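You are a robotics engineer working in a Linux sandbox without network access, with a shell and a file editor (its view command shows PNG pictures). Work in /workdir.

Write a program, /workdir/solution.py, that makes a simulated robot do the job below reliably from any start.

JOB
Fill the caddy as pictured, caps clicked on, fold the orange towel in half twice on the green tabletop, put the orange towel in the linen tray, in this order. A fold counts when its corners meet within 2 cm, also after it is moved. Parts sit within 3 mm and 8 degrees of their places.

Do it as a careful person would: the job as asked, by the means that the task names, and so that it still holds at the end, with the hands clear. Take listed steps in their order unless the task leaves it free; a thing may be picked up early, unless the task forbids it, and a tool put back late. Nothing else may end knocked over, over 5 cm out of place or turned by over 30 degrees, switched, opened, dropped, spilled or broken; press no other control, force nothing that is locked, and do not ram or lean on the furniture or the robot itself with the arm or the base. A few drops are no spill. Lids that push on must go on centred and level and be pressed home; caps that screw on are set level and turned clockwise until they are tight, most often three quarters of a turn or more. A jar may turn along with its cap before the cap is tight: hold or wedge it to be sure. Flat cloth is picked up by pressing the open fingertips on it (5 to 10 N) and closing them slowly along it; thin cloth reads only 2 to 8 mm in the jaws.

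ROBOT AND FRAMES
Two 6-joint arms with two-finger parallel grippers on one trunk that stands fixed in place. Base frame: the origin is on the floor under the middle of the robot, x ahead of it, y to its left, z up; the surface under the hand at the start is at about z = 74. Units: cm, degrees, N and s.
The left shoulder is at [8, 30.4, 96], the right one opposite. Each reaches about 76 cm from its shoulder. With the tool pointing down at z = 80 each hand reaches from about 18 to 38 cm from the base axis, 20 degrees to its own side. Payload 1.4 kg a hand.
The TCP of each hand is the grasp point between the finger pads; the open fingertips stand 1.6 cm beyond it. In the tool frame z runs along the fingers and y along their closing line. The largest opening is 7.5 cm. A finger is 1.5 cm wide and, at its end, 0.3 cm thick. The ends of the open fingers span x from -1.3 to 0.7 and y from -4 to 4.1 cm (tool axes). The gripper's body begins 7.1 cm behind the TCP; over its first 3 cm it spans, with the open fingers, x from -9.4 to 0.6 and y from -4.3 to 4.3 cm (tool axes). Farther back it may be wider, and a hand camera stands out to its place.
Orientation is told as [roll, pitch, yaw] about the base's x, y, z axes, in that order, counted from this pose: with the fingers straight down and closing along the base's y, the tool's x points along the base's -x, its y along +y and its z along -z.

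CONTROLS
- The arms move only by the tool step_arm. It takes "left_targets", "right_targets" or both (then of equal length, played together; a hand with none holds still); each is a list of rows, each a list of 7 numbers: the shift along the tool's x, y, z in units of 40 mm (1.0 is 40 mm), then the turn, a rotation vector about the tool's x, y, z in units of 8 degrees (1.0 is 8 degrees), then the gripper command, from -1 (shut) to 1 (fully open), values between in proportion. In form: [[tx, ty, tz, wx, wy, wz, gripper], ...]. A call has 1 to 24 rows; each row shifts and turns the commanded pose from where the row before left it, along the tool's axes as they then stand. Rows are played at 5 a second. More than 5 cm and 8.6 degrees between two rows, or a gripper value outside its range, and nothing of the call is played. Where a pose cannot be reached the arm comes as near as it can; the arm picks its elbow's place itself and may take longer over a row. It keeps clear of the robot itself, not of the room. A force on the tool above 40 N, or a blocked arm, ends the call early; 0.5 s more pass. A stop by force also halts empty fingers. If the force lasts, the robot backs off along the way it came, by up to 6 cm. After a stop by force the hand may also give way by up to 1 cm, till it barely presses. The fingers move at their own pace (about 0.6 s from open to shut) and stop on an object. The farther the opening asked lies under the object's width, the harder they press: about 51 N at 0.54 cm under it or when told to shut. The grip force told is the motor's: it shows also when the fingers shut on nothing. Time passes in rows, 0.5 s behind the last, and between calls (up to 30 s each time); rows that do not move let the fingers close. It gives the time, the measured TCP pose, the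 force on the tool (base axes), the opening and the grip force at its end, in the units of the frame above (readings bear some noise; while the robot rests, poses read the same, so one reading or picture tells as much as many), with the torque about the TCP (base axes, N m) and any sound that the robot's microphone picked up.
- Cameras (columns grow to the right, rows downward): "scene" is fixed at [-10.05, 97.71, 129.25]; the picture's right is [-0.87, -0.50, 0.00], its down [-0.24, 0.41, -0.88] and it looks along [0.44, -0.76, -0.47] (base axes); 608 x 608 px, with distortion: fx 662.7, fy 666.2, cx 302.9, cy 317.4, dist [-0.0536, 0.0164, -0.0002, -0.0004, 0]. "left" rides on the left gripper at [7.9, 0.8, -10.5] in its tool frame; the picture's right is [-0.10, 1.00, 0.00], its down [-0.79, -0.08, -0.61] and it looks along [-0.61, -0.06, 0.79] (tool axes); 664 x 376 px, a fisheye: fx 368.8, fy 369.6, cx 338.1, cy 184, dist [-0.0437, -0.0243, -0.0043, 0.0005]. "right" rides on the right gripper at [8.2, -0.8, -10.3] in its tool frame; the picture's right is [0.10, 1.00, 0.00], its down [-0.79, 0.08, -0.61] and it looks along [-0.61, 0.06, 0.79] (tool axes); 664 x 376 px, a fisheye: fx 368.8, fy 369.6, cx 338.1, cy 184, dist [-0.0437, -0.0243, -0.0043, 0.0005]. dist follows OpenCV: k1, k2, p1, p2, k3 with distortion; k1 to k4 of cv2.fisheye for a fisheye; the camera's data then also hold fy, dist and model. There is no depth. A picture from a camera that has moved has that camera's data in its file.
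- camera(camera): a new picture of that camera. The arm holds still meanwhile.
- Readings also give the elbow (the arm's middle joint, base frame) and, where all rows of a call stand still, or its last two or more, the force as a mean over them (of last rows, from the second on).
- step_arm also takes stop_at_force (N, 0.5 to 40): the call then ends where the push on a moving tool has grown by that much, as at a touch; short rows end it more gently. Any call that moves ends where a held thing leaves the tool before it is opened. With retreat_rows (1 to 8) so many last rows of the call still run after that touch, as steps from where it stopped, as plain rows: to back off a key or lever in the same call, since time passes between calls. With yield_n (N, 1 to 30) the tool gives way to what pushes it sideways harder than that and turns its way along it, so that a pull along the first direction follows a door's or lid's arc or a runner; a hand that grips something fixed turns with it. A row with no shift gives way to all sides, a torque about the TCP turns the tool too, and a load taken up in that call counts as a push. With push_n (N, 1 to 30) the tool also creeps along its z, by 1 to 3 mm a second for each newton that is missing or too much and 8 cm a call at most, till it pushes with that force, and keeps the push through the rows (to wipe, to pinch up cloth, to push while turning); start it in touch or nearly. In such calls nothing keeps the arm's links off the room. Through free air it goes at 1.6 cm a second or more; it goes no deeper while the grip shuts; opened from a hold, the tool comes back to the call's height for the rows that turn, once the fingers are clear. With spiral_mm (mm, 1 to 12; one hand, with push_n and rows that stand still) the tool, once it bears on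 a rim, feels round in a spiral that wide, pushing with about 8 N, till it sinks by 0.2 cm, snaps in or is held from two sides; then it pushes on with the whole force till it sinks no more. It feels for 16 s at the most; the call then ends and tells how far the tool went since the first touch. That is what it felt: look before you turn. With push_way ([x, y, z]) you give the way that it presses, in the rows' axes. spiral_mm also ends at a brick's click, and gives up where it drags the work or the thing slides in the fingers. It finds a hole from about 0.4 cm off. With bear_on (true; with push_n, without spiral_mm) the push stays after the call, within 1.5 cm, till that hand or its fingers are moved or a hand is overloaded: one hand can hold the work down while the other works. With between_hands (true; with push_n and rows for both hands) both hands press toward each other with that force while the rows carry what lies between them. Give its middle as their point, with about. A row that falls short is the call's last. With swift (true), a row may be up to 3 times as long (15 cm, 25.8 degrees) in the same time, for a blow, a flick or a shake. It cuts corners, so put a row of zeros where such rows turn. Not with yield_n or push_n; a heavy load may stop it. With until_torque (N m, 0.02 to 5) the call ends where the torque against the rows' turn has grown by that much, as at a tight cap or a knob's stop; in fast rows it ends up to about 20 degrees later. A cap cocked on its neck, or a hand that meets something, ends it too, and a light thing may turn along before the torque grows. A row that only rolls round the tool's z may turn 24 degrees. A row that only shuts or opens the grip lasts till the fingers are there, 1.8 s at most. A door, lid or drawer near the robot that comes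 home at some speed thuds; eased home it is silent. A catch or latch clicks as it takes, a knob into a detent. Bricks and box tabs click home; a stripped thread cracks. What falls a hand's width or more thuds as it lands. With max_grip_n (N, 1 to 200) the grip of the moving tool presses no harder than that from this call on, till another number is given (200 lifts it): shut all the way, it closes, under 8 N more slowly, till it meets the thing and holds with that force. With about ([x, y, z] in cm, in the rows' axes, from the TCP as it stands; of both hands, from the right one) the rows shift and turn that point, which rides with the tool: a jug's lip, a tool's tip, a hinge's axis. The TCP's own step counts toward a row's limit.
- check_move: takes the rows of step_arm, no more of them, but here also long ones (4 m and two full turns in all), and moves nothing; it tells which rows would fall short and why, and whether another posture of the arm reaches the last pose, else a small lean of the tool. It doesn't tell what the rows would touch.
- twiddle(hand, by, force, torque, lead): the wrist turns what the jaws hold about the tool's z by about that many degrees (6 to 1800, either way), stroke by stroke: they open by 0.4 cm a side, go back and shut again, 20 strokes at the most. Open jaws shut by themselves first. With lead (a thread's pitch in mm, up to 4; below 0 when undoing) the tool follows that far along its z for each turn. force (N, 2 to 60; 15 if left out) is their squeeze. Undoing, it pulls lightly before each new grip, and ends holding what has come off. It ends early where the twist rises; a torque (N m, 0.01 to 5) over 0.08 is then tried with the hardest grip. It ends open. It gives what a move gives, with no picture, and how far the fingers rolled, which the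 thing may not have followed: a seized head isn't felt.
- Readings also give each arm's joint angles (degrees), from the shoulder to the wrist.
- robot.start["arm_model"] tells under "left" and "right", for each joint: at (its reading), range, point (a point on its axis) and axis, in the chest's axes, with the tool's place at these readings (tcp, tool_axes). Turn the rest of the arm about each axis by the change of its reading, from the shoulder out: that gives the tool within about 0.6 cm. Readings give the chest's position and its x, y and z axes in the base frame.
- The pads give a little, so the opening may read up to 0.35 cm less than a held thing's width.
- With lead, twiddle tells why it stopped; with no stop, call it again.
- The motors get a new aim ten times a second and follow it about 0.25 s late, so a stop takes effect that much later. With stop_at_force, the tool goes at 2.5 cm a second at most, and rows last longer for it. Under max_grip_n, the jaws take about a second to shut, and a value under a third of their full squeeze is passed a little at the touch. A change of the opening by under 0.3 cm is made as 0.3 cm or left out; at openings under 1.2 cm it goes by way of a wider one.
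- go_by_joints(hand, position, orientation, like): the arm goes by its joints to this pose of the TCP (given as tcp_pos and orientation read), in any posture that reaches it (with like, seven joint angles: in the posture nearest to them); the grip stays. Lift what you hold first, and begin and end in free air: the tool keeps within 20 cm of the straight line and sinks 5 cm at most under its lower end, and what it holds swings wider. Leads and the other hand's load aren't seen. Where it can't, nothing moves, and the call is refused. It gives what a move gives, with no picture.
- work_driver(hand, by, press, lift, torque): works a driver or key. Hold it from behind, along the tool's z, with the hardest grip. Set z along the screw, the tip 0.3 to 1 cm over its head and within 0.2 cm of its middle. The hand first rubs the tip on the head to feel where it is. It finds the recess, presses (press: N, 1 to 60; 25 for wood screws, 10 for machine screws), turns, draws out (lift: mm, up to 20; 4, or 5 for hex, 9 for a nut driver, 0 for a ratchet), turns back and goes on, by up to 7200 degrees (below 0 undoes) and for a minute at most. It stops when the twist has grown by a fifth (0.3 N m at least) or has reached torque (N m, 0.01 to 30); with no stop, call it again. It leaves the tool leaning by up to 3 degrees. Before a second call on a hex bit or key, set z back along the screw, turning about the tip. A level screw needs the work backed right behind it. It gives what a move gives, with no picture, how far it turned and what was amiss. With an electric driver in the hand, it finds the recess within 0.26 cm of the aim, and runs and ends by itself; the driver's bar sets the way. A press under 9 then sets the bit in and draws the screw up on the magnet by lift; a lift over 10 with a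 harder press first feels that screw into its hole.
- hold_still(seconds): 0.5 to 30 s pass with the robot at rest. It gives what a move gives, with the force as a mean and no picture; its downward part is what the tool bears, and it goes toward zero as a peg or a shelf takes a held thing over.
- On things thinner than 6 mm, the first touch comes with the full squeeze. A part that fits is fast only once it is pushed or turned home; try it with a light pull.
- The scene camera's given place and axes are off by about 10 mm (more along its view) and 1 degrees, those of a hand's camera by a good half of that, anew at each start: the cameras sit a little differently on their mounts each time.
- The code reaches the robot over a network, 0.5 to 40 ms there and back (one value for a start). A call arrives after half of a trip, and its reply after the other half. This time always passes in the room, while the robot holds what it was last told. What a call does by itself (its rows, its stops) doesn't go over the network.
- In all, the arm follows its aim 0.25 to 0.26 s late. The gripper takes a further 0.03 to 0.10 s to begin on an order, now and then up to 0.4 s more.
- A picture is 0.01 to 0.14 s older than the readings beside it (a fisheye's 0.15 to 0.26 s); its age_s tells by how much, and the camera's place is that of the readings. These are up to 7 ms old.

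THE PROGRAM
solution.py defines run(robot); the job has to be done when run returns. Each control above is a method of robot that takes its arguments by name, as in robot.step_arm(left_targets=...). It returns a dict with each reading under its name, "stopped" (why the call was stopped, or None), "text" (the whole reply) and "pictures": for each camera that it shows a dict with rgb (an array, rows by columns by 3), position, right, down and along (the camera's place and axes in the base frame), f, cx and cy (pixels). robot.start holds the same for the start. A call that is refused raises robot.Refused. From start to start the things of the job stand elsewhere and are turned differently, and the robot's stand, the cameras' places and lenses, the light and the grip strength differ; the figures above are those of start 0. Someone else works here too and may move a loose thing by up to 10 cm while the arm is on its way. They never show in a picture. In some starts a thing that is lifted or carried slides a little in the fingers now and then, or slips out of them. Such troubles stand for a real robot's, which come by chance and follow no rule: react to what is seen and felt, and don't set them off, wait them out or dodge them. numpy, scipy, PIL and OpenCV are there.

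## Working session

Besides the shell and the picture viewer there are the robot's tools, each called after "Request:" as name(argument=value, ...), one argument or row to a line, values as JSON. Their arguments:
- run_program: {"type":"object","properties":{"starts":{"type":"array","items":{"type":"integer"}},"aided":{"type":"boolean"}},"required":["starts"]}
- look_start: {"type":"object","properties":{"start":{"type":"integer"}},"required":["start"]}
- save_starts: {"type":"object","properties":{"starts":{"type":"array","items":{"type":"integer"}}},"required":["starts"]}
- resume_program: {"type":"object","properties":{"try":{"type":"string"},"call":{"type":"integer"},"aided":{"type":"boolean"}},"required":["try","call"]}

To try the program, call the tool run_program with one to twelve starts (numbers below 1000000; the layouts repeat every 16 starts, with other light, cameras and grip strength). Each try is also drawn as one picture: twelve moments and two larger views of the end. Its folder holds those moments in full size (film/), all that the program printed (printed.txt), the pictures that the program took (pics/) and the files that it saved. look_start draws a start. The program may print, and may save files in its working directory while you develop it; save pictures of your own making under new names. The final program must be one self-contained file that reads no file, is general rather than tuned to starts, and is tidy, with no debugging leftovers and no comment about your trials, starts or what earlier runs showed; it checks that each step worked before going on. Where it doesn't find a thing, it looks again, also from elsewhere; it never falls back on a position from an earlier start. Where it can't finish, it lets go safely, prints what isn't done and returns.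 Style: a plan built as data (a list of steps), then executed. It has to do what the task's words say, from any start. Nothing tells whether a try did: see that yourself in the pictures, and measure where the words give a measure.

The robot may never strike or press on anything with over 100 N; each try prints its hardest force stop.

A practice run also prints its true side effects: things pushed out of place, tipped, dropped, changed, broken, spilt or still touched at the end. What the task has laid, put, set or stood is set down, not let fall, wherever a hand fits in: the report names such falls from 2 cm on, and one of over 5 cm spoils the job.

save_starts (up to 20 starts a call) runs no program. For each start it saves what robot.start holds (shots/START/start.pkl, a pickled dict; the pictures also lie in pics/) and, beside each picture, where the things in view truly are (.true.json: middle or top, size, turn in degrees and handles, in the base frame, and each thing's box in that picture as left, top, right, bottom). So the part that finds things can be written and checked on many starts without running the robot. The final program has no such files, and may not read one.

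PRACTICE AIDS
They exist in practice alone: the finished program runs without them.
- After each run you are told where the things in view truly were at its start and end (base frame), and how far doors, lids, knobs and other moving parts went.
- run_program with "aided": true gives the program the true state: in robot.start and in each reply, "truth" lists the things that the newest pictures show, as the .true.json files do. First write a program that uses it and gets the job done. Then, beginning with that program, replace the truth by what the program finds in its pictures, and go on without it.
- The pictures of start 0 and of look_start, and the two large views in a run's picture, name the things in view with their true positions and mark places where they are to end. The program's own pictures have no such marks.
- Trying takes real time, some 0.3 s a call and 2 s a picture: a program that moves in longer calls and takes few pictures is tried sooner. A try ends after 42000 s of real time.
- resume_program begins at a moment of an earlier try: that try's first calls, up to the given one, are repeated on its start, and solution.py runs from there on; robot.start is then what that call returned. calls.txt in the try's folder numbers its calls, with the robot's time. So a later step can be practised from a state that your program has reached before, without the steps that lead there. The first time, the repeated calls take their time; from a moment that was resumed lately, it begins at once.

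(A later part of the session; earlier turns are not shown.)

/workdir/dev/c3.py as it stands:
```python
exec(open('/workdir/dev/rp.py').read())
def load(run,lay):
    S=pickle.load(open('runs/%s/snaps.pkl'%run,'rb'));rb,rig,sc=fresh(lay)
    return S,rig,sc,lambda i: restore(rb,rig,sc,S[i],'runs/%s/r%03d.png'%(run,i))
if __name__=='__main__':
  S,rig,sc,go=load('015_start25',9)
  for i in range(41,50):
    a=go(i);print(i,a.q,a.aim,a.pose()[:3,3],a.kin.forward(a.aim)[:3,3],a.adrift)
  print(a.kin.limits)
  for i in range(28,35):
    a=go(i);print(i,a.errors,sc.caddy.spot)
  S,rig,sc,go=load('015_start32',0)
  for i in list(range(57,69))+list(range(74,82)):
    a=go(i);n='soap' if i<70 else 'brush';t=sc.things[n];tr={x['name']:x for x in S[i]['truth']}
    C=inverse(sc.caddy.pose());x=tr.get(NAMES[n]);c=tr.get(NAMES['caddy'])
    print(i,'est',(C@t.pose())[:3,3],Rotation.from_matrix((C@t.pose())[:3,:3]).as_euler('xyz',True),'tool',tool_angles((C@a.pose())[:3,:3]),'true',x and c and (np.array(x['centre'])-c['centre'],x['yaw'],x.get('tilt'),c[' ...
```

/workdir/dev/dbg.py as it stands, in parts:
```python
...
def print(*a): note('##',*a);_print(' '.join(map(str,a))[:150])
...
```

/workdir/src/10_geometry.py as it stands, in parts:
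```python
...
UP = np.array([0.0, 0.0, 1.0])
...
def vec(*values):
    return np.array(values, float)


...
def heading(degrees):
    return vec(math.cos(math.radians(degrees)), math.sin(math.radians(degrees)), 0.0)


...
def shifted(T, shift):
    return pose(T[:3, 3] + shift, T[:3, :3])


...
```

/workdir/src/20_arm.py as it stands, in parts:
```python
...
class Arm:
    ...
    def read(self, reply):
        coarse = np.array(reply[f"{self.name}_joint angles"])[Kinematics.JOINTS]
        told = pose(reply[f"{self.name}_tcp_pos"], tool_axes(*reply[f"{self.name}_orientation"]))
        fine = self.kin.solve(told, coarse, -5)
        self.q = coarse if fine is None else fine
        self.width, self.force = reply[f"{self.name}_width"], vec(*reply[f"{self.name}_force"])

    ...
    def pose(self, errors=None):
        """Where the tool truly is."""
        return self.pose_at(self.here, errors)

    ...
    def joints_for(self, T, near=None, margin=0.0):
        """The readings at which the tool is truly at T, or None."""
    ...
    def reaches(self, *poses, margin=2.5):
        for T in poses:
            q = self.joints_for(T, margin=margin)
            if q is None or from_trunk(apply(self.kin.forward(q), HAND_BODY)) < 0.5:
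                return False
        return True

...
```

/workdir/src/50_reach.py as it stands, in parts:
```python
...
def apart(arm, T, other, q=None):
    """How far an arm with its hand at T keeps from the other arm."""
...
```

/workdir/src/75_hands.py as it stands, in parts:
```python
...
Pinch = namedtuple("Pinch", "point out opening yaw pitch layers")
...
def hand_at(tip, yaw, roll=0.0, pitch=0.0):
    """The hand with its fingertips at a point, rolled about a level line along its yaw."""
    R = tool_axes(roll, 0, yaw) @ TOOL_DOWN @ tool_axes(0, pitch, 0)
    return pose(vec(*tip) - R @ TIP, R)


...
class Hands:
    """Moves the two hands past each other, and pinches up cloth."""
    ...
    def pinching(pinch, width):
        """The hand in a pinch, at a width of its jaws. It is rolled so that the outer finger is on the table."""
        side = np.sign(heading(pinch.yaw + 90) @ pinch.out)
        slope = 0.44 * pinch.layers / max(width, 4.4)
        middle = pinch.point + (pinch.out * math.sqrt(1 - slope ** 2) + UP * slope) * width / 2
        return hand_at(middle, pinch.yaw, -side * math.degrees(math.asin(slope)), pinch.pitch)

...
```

View /workdir/v/m.png

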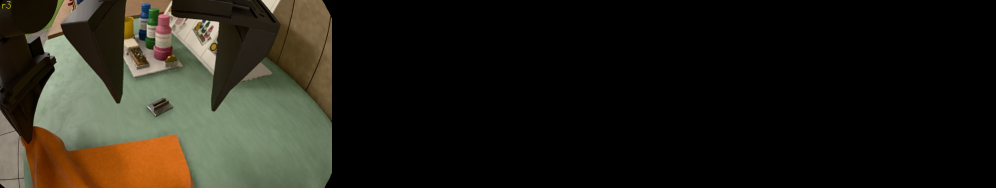

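```bash
cd /workdir; cat > dev/t1.py <<'E'
__name__='x';exec(open('/workdir/dev/c3.py').read())
S,rig,sc,go=load('055_start36',4);go(3);H=Hands(rig,sc);L,R=rig.arms
c=vec(50.65,3.14,74);along=heading(168);into=heading(258)
for name,TL in (('now',L.pose()),('a',hand_at((26,9,79),60)),('b',hand_at((26,9,79),-40)),('c',hand_at((26,9,79),-90,0,-15)),('d',hand_at((26,9,78),20,0,-30))):
  qL=L.joints_for(TL)
  if qL is None: print(name,None);continue
  out=[]
  for pitch in (-10,-15,-20,-25,-35):
    p=Pinch(c+3.8*into+1.5*along,-into,5,-12,pitch,1);T=H.pinching(p,5);out.append((pitch,R.reaches(T,shifted(T,4*UP)),round(apart(R,T,L,qL),1)))
  print(name,L.reaches(TL),*[(a,b,float(c)) for a,b,c in out])
E
python3 dev/t1.py
```

```text
now True (-10, False, -inf) (-15, False, -inf) (-20, True, 2.4) (-25, True, 2.1) (-35, True, -0.6)
a True (-10, False, -inf) (-15, False, -inf) (-20, True, 3.4) (-25, True, 4.3) (-35, True, 2.2)
b True (-10, False, -inf) (-15, False, -inf) (-20, True, 0.8) (-25, True, 0.2) (-35, True, -2.0)
c True (-10, False, -inf) (-15, False, -inf) (-20, True, 4.2) (-25, True, 4.0) (-35, True, 1.7)
d False (-10, False, -inf) (-15, False, -inf) (-20, True, 5.8) (-25, True, 6.5) (-35, True, 5.1)
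```

```bash
cd /workdir && ls && wc -l src/*.py dev/*.py
```

```text
dev
pics
runs
shots
solution.py
src
start0
truth_all.py
v
   134 src/10_geometry.py
   346 src/20_arm.py
   305 src/30_vision.py
   102 src/35_things.py
   251 src/40_scene.py
   155 src/50_reach.py
   301 src/60_parts.py
   123 src/70_cloth.py
   125 src/75_hands.py
    12 dev/a1.py
    14 dev/a10.py
    16 dev/a11.py
    13 dev/a12.py
    19 dev/a13.py
    11 dev/a14.py
    17 dev/a15.py
    19 dev/a16.py
    14 dev/a17.py
    21 dev/a18.py
    24 dev/a19.py
    18 dev/a2.py
     8 dev/a20.py
    21 dev/a21.py
    12 dev/a22.py
    14 dev/a23.py
    14 dev/a24.py
    19 dev/a3.py
    24 dev/a4.py
     8 dev/a5.py
    15 dev/a6.py
    35 dev/a7.py
    10 dev/a8.py
     9 dev/a9.py
    13 dev/b1.py
    18 dev/b2.py
    25 dev/b3.py
    16 dev/b4.py
    71 dev/base0.py
     6 dev/c1.py
     3 dev/c2.py
    16 dev/c3.py
    18 dev/c4.py
    25 dev/c5.py
     5 dev/c6.py
     9 dev/c7.py
     9 dev/callno.py
     9 dev/d1.py
     6 dev/d2.py
     8 dev/d3.py
    40 dev/dbg.py
    24 dev/e1.py
    13 dev/e10.py
    11 dev/e11.py
    18 dev/e12.py
    37 dev/e13.py
    19 dev/e14.py
    19 dev/e15.py
    25 dev/e16.py
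    43 dev/e17.py
    19 dev/e18.py
    53 dev/e19.py
    28 dev/e2.py
    13 dev/e20.py
    10 dev/e21.py
    20 dev/e22.py
    13 dev/e23.py
    10 dev/e24.py
    13 dev/e25.py
    15 dev/e26.py
    15 dev/e27.py
    15 dev/e28.py
    13 dev/e29.py
    35 dev/e3.py
    23 dev/e30.py
     9 dev/e31.py
    26 dev/e32.py
    14 dev/e4.py
    26 dev/e5.py
    36 dev/e6.py
    21 dev/e7.py
    25 dev/e8.py
    23 dev/e9.py
     9 dev/ed.py
     6 dev/f1.py
    18 dev/f2.py
    10 dev/f3.py
    19 dev/f4.py
     8 dev/f5.py
    13 dev/g1.py
    12 dev/g2.py
     6 dev/g3.py
     8 dev/h1.py
    40 dev/lab2.py
    22 dev/lab3.py
    29 dev/lay.py
    21 dev/lay2.py
    22 dev/lay3.py
    12 dev/mc.py
    11 dev/mm.py
    16 dev/mont.py
    12 dev/ms.py
    10 dev/reach.py
    11 dev/res.py
    65 dev/rig0.py
    23 dev/rp.py
    79 dev/sfm.py
    12 dev/side.py
    20 dev/sum.py
    10 dev/t1.py
    40 dev/tdbg.py
   151 dev/tw.py
    44 dev/vt.py
  3969 total
```

```bash
cd /workdir && cat src/10_geometry.py src/20_arm.py
```

```text
import copy
import functools
import itertools
import math
from collections import namedtuple

import cv2
import numpy as np
from scipy import ndimage
from scipy.optimize import lsq_linear
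from scipy.spatial import ConvexHull
from scipy.spatial.distance import cdist
from scipy.spatial.transform import Rotation

TABLE_Z = 74.0
UP = np.array([0.0, 0.0, 1.0])
HANDS = ("left", "right")
TOOL_DOWN = np.diag([-1.0, 1.0, -1.0])


class Trouble(Exception):
    """A step did not work out."""


class Stopped(Trouble):
    """The robot ended a move early."""


# ---------------------------------------------------------------- geometry

def vec(*values):
    return np.array(values, float)


def unit(v):
    return v / np.maximum(np.linalg.norm(v, axis=-1, keepdims=True), 1e-9)


def norm(v):
    return float(np.linalg.norm(v))


def cross(a, b):
    return a[..., [1, 2, 0]] * b[..., [2, 0, 1]] - a[..., [2, 0, 1]] * b[..., [1, 2, 0]]


def squared(R):
    return Rotation.from_matrix(R).as_matrix()


def rot(rotvec):
    return cv2.Rodrigues(np.asarray(rotvec, float))[0]


def rotvec(R):
    return Rotation.from_matrix(R).as_rotvec()


def wrap(angle, period=360.0):
    return (angle + period / 2) % period - period / 2


def bearing(v):
    return math.degrees(math.atan2(v[1], v[0]))


def heading(degrees):
    return vec(math.cos(math.radians(degrees)), math.sin(math.radians(degrees)), 0.0)


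def turn_z(degrees):
    return rot(UP * math.radians(degrees))


def tool_axes(roll=0.0, pitch=0.0, yaw=0.0):
    return Rotation.from_euler("xyz", [roll, pitch, yaw], degrees=True).as_matrix() @ TOOL_DOWN


def tool_angles(R):
    return Rotation.from_matrix(R @ TOOL_DOWN.T).as_euler("xyz", degrees=True)


def pose(position=(0, 0, 0), R=None):
    T = np.eye(4)
    T[:3, 3] = position
    if R is not None:
        T[:3, :3] = R
    return T


def inverse(T):
    return pose(-T[:3, :3].T @ T[:3, 3], T[:3, :3].T)


def apply(T, points):
    return np.asarray(points, float) @ T[:3, :3].T + T[:3, 3]


def shifted(T, shift):
    return pose(T[:3, 3] + shift, T[:3, :3])


def nudged(T, step):
    """T after a shift and a turn about its origin, both in the outer frame."""
    return pose(T[:3, 3] + step[:3], rot(step[3:]) @ T[:3, :3])


def difference(A, B):
    """The step that takes pose B to pose A."""
    return np.r_[A[:3, 3] - B[:3, 3], rotvec(A[:3, :3] @ B[:3, :3].T)]


def blend(A, B, share):
    return nudged(A, share * difference(B, A))


def steps_between(A, B, step):
    gap = difference(B, A)
    return max(1, math.ceil(norm(gap[:3]) / step), math.ceil(math.degrees(norm(gap[3:])) / min(6.5, 3 * step)))


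def lattice(x, y, z, spacing=1.2):
    axes = [np.linspace(low, high, 1 + math.ceil((high - low) / spacing)) for low, high in (x, y, z)]
    return np.stack(np.meshgrid(*axes), axis=-1).reshape(-1, 3)


def camera_pose(picture):
    return pose(picture["position"], squared(np.array([picture["right"], picture["down"], picture["along"]]).T))


def tilt_of(T):
    return math.degrees(math.acos(np.clip(T[2, 2], -1, 1)))



# ---------------------------------------------------------------- arms

WIDEST = 7.5
PAD = vec(-0.12, 0.0, 0.9)
HAND_BODY = np.vstack([lattice((-10, 1), (-4.3, 4.3), (-6.8, -6.8)), lattice((-10, 1), (-4.3, 4.3), (-9, -9), 2.2),
                       lattice((-7, -1), (-2.9, 2.9), (-20, -11), 3), lattice((7.8, 10.6), (-2, 2), (-13, -10.2), 1.5),
                       lattice((0, 8), (-1, 1), (-12.5, -12.5), 2), lattice((-8, 1), (-6.2, 6.2), (-7.1, -7.1), 3.1)])


def from_trunk(points):
    """How far points keep from the platform and the columns that the arms stand on."""
    x, y, z = points[:, 0], np.abs(points[:, 1]), points[:, 2]
    platform = np.linalg.norm(np.maximum([x - 15.5, y - 45, z - 85], 0), axis=0)
    column = np.maximum(np.hypot(x - 7, y - 30.4) - 5.2, z - 104)
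    return min(platform.min(), column.min())


class Kinematics:
    """One arm's joints as the robot describes them."""

    JOINTS = [0, 1, 3, 4, 5, 6]
    STRAIGHTEST = 19.0

    def __init__(self, model, chest):
        self.zero = np.array(model["at"])[self.JOINTS]
        self.limits = np.array(model["range"], float)[self.JOINTS]
        self.limits[2, 0] = self.STRAIGHTEST
        self.points = np.array(model["point"])[self.JOINTS] + chest
        self.axes = unit(np.array(model["axis"])[self.JOINTS])
        self.tool = pose(np.array(model["tcp"]) + chest, squared(np.array(model["tool_axes"]).T))

    def chain(self, q):
        """The tool's pose, and each joint's point and axis."""
        R, t = np.eye(3), np.zeros(3)
        points, axes = np.empty((6, 3)), np.empty((6, 3))
        for i in range(6):
            points[i], axes[i] = R @ self.points[i] + t, R @ self.axes[i]
            R = R @ rot(self.axes[i] * math.radians(q[i] - self.zero[i]))
            t = points[i] - R @ self.points[i]
        return pose(t, R) @ self.tool, points, axes

    def forward(self, q):
        return self.chain(q)[0]

    def levers(self, q, point):
        """How a point riding with the tool moves, in cm for each radian of each joint."""
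        T, points, axes = self.chain(q)
        return cross(axes, apply(T, point) - points).T

    def weight_torques(self, q):
        """Roughly what the arm's own weight puts on each joint, in N m."""
        T, points, axes = self.chain(q)
        middles = np.array([points[0], (points[1] + points[2]) / 2, (points[2] + points[3]) / 2,
                            (points[3] + points[4]) / 2, points[5], apply(T, (-4, 0, -9))])
        weights = np.triu(np.tile(vec(0, 12, 10, 4.5, 4, 7), (6, 1)))
        arms = weights @ middles - weights.sum(axis=1, keepdims=True) * points
        return np.einsum("ij,ij->i", cross(arms, -UP), axes) / 100

    def solve(self, T, near, margin=0.0):
        """Joint angles for a tool pose, or None where it is out of reach."""
        low, high = self.limits[:, 0] + margin, self.limits[:, 1] - margin
        low[2] += 2 * margin
        q = np.clip(np.array(near, float), low, high)
        for _ in range(30):
            now, points, axes = self.chain(q)
            miss = np.r_[T[:3, 3] - now[:3, 3], 20 * cv2.Rodrigues(T[:3, :3] @ now[:3, :3].T)[0].ravel()]
            if norm(miss) < 0.004:
                return q
            J = np.vstack([cross(axes, now[:3, 3] - points).T, 20 * axes.T])
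            step = np.degrees(np.linalg.solve(J.T @ J + 0.3 * np.eye(6), J.T @ miss))
            moved = np.clip(q + step * min(1.0, 30 / np.abs(step).max()), low, high)
            if np.abs(moved - q).max() < 1e-3 + 0.05 * min(np.abs(step).max(), 30):
                break
            q = moved
        return None


class Arm:
    """An arm's readings and commands, and how its true pose differs from them.

    errors holds the camera's slip on its mount (6), the joints' offsets (6), their flex under
    weight (3) and further offsets that hold only near the present posture (6).
    """

    ERRORS = np.r_[np.zeros(12), 0.04, 0.06, 0.45, np.zeros(6)]
    SPREADS = vec(0.6, 0.5, 0.6, 0.6, 0.6, 0.6, 0.7, 1.2, 1.2, 2.2, 2.2, 2.2, 0.06, 0.1, 0.25,
                  0.15, 0.15, 0.2, 0.4, 0.4, 0.4)
    SLACK = vec(0.14, 0.08, 0.05, 0, 0.03, 0)
    STIFFNESS = vec(80, 80, 80, 10.5, 10.5, 10.5)
    WORTH_TURNING = vec(0.5, 1.3, 0.9, 0.5, 0.12, 1.5)

    def __init__(self, name, start):
        self.name, self.side = name, 1 if name == "left" else -1
        self.kin = Kinematics(start["arm_model"][name], vec(*start["chest position"]))
        self.errors = self.ERRORS.copy()
        self.lag = np.outer([-1, 0, 1], [0.2, 0.8, 0.55, 0.45, 0.3, 0.35])
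        self.read(start)
        self.mount = inverse(self.kin.forward(self.q)) @ camera_pose(start["pictures"][name])
        self.opening, self.travelled, self.adrift = WIDEST, 0.0, True
        self.restart(self.q)

    def restart(self, aim):
        self.aim, self.goal = aim.copy(), aim.copy()
        self.way, self.lead, self.push = np.zeros(6, int), np.zeros(6), np.zeros(3)

    def read(self, reply):
        coarse = np.array(reply[f"{self.name}_joint angles"])[Kinematics.JOINTS]
        told = pose(reply[f"{self.name}_tcp_pos"], tool_axes(*reply[f"{self.name}_orientation"]))
        fine = self.kin.solve(told, coarse, -5)
        self.q = coarse if fine is None else fine
        self.width, self.force = reply[f"{self.name}_width"], vec(*reply[f"{self.name}_force"])

    def bend(self, q, errors):
        return errors[6:12] + errors[15:] + np.r_[0, errors[12:15], errors[14], 0] * self.kin.weight_torques(q)

    def pose_at(self, q, errors=None):
        return self.kin.forward(q + self.bend(q, self.errors if errors is None else errors))

    def pose(self, errors=None):
        """Where the tool truly is."""
        return self.pose_at(self.here, errors)

    @property
    def here(self):
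        return self.q - self.SLACK * self.way

    def camera(self, errors=None):
        errors = self.errors if errors is None else errors
        return self.pose(errors) @ nudged(np.eye(4), np.r_[errors[:3], np.radians(errors[3:6])]) @ self.mount

    def joints_for(self, T, near=None, margin=0.0):
        """The readings at which the tool is truly at T, or None."""
        if near is None:
            turn = bearing(T[:3, 3] - self.kin.points[0])
            lean = math.atan2(T[:3, 2] @ heading(turn), -T[2, 2])
            yaw = bearing(-rot(lean * cross(UP, heading(turn))) @ T[:3, 0])
            near = vec(-self.side * turn, 20, 85, 70 - math.degrees(lean), 90, self.side * wrap(yaw - turn))
        true = self.kin.solve(T, near, -5)
        if true is None:
            return None
        q = true - self.bend(true - self.bend(true, self.errors), self.errors)
        inside = (q >= self.kin.limits[:, 0] + margin).all() and (q <= self.kin.limits[:, 1] - margin).all()
        return q if inside and q[2] >= Kinematics.STRAIGHTEST + 4 * margin else None

    def reaches(self, *poses, margin=2.5):
        for T in poses:
            q = self.joints_for(T, margin=margin)
            if q is None or from_trunk(apply(self.kin.forward(q), HAND_BODY)) < 0.5:
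                return False
        return True

    def along(self, poses, start=None):
        """Joint angles for a run of poses."""
        path = [self.here if start is None else start]
        for T in poses:
            path.append(self.joints_for(T, path[-1], -1.0))
            if path[-1] is None:
                raise Trouble(f"the {self.name} hand cannot reach {T[:3, 3].round(1)}")
        return path[1:]

    def line(self, T, step=3.0, start=None):
        """A straight path to T, from here or from the end of another path."""
        first = self.pose() if start is None else self.pose_at(start)
        count = steps_between(first, T, step)
        return self.along([blend(first, T, (i + 1) / count) for i in range(count)], start)

    def swing(self, T, start=None):
        """A path to T on which all joints turn evenly."""
        start = self.here if start is None else start
        end = self.joints_for(T)
        if end is None:
            raise Trouble(f"the {self.name} hand cannot reach {T[:3, 3].round(1)}")
        count = max(steps_between(self.pose_at(start), T, 3.6), math.ceil(np.abs(end - start).max() / 9))
        return [start + (end - start) * (i + 1) / count for i in range(count)]

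    def creep(self, T, point, step):
        """A short path that brings a point of the tool to its place at T.

        A joint that turns back jumps, so none does for a small gain: the tool leans a little instead.
        """
        start, goal = self.here, self.along([T])[0]
        need = goal - start
        held = (need * self.way < 0) & (np.abs(need) < self.WORTH_TURNING)
        low, high = np.where(held & (self.way > 0), -1e-4, -60.0), np.where(held & (self.way < 0), 1e-4, 60.0)
        _, _, axes = self.kin.chain(goal)
        J = np.vstack([self.kin.levers(goal, point) * [[1], [1], [0.6]], 3.0 * axes.T])
        change = lsq_linear(J, J @ need, (low, high)).x
        change[(change * self.way < 0) & (np.abs(change) < 0.12)] = 0
        count = steps_between(self.pose(), T, step)
        return [start + change * (i + 1) / count for i in range(count)]

    def aims(self, path, push):
        """Where to aim the joints along a path: ahead by their friction, and by their spring for a push."""
        aims, before, aim = [], self.here, self.aim
        for q, pushing in zip(path, np.linspace(self.push, push, len(path) + 1)[1:]):
            moving = np.abs(q - before) > 0.025
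            way = np.where(moving, np.sign(q - before), self.way).astype(int)
            self.lead = np.where(way == self.way, self.lead, self.lag[way + 1, range(6)])
            spring = np.degrees(pushing @ self.kin.levers(q, PAD) / 100 / self.STIFFNESS)
            wanted = q + self.SLACK * way + self.lead + spring
            aim = wanted if pushing.any() or self.push.any() else np.where(moving, wanted, aim)
            aims.append(np.clip(aim, self.kin.limits[:, 0] + 0.3, self.kin.limits[:, 1] - 0.3))
            self.way, self.push, self.goal, before = way, pushing, q, np.where(moving, q, before)
        return aims

    def astray(self):
        """Whether the tool stands far from where it was sent."""
        gap = difference(self.kin.forward(self.goal), self.kin.forward(self.q))
        return norm(gap[:3]) > 4.0 or math.degrees(norm(gap[3:])) > 14

    def rows_needed(self, old, new):
        for parts in itertools.count(1):
            poses = [self.kin.forward(q) for q in np.linspace(old, new, parts + 1)]
            gaps = [difference(b, a) for a, b in zip(poses, poses[1:])]
            if all(norm(gap[:3]) < 4.6 and math.degrees(norm(gap[3:])) < 8.0 for gap in gaps):
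                return parts

    def row(self, aim, opening):
        step = difference(inverse(self.kin.forward(self.aim)) @ self.kin.forward(aim), np.eye(4))
        self.aim, self.opening = aim, opening
        return np.r_[step[:3] / 4, np.degrees(step[3:]) / 8, np.clip(2 * opening / WIDEST - 1, -1, 1)].tolist()

    def learn_lag(self, moved):
        """Note how far each joint has stayed behind its aim."""
        seen, usual = self.aim - self.q, self.lag[self.way + 1, range(6)]
        self.lead = np.clip(seen, usual - 0.9, usual + 0.9)
        for joint in np.flatnonzero((np.abs(moved) > 1.5) & (self.way != 0)):
            self.lag[self.way[joint] + 1, joint] += 0.12 * (self.lead[joint] - usual[joint])


class Rig:
    """Moves the robot."""

    def __init__(self, robot):
        self.robot, self.heard = robot, ""
        self.arms = self.left, self.right = [Arm(name, robot.start) for name in HANDS]

    def take(self, reply):
        self.heard += str(reply.get("heard") or "")
        for arm in self.arms:
            before = arm.q
            arm.read(reply)
            arm.travelled += norm(arm.q - before)

    def settle(self, arm):
        """In free air, give an arm whose aim is unknown a known one again, about where it stands."""
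        for shift in ((0, 0, 0), (0, 0, 2), (-3, 0, 0), (2, 0, -1)):
            T = shifted(arm.kin.forward(arm.q), shift)
            aim = arm.kin.solve(T, arm.q, 0.3)
            if aim is None or not arm.adrift:
                continue
            try:
                reply = self.robot.go_by_joints(hand=arm.name, position=T[:3, 3].tolist(),
                                                orientation=tool_angles(T[:3, :3]).tolist(),
                                                like=np.insert(aim, 2, 0.0).tolist())
            except self.robot.Refused as refusal:
                note("refused", refusal)
                continue
            self.take(reply)
            arm.adrift = bool(reply["stopped"])
            arm.restart(arm.q if arm.adrift else aim)

    def send(self, rows, **options):
        """Play each arm's rows. After an early stop the arms are aimed at where they stand."""
        count = len(next(iter(rows.values())))
        for first in range(0, count, 24):
            reply = self.robot.step_arm(**{f"{arm.name}_targets": rows[arm][first:first + 24] for arm in rows}, **options)
            self.take(reply)
            astray = "out of reach" in reply["text"] or (first + 24 >= count and any(arm.astray() for arm in rows))
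            if astray:
                note("ASTRAY", [line for line in reply["text"].splitlines() if "reach" in line], [arm.aim - arm.q for arm in rows])
            if reply["stopped"] or astray:
                for arm in rows:
                    arm.restart(arm.q)
                    arm.adrift = True
                raise Stopped(reply["stopped"] or "the arm did not follow")

    def play(self, paths, opening=None, push=(0, 0, 0), rest=0, **options):
        """Run the arms along their paths, while the jaws go to an opening and the push grows to a force."""
        count = max(len(path) for path in paths.values())
        began = {arm: arm.q for arm in paths}
        plans = {}
        for arm, path in paths.items():
            aims = arm.aims(list(path) + [path[-1]] * (count - len(path)), vec(*push))
            openings = np.linspace(arm.opening, arm.opening if opening is None else opening, count + 1)[1:]
            plans[arm] = list(zip(aims, openings))
        rows = {arm: [] for arm in paths}
        for i in range(count + rest):
            steps = {arm: (arm.aim, *plan[min(i, count - 1)]) for arm, plan in plans.items()}
            parts = max(arm.rows_needed(old, aim) for arm, (old, aim, _) in steps.items())
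            for arm, (old, aim, width) in steps.items():
                rows[arm] += [arm.row(old + (aim - old) * (k + 1) / parts, width) for k in range(parts)]
        self.send(rows, **options)
        for arm in paths:
            if not arm.push.any():
                arm.learn_lag(arm.q - began[arm])

    def move(self, arm, T, step=3.0, **options):
        self.play({arm: arm.line(T, step)}, **options)

    def set_jaws(self, arms, opening, rows=1, rest=1, **options):
        """Open or shut the jaws with the aims left as they are."""
        widths = {arm: [*np.linspace(arm.opening, opening, rows + 1)[1:], *[opening] * rest] for arm in arms}
        self.send({arm: [arm.row(arm.aim, width) for width in widths[arm]] for arm in arms}, **options)

    def creep(self, arm, T, point=PAD, step=0.4, **options):
        self.play({arm: arm.creep(T, point, step)}, **options)

    def trim(self, arm, T, point=PAD, within=0.1, tries=2):
        """Work off what friction has left of the way to T."""
        for _ in range(tries):
            if norm((apply(T, point) - apply(arm.pose(), point)) * (1, 1, 0.4)) > within:
                self.creep(arm, T, point)

    def rise(self, arm, level):
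        """Lift the hand to a level, straight up at first."""
        now = arm.pose()
        if now[2, 3] < level - 0.5:
            path = arm.line(self.raised(arm, now, min(level, now[2, 3] + 5)), 2.0)
            self.play({arm: path + arm.line(self.raised(arm, now, level), 3.0, path[-1])})
        self.settle(arm)

    def travel(self, arm, T, level=90.0, opening=None, rest=2):
        """Go to T with the TCP no lower than the level on the way across."""
        if arm.adrift:
            self.rise(arm, level)
        now, path = arm.pose(), []
        if now[2, 3] < level - 0.5:
            path = arm.line(self.raised(arm, now, level))
        over = self.raised(arm, T, level)
        path += arm.swing(over, path[-1] if path else None)
        if over[2, 3] > T[2, 3]:
            path += arm.line(T, 2.5, path[-1])
        self.play({arm: path}, opening, rest=rest)

    @staticmethod
    def raised(arm, T, level):
        """A pose that the arm reaches straight above T, drawn in and leant if need be."""
        high = shifted(T, max(0.0, level - T[2, 3]) * UP)
        outward = unit((T[:3, 3] - arm.kin.points[0]) * (1, 1, 0))
        for lean in range(0, 40, 4):
            leant = nudged(high, np.r_[0, 0, 0, math.radians(lean) * cross(outward, UP)])
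            if arm.reaches(leant, margin=2.0):
                return leant
        return high
```

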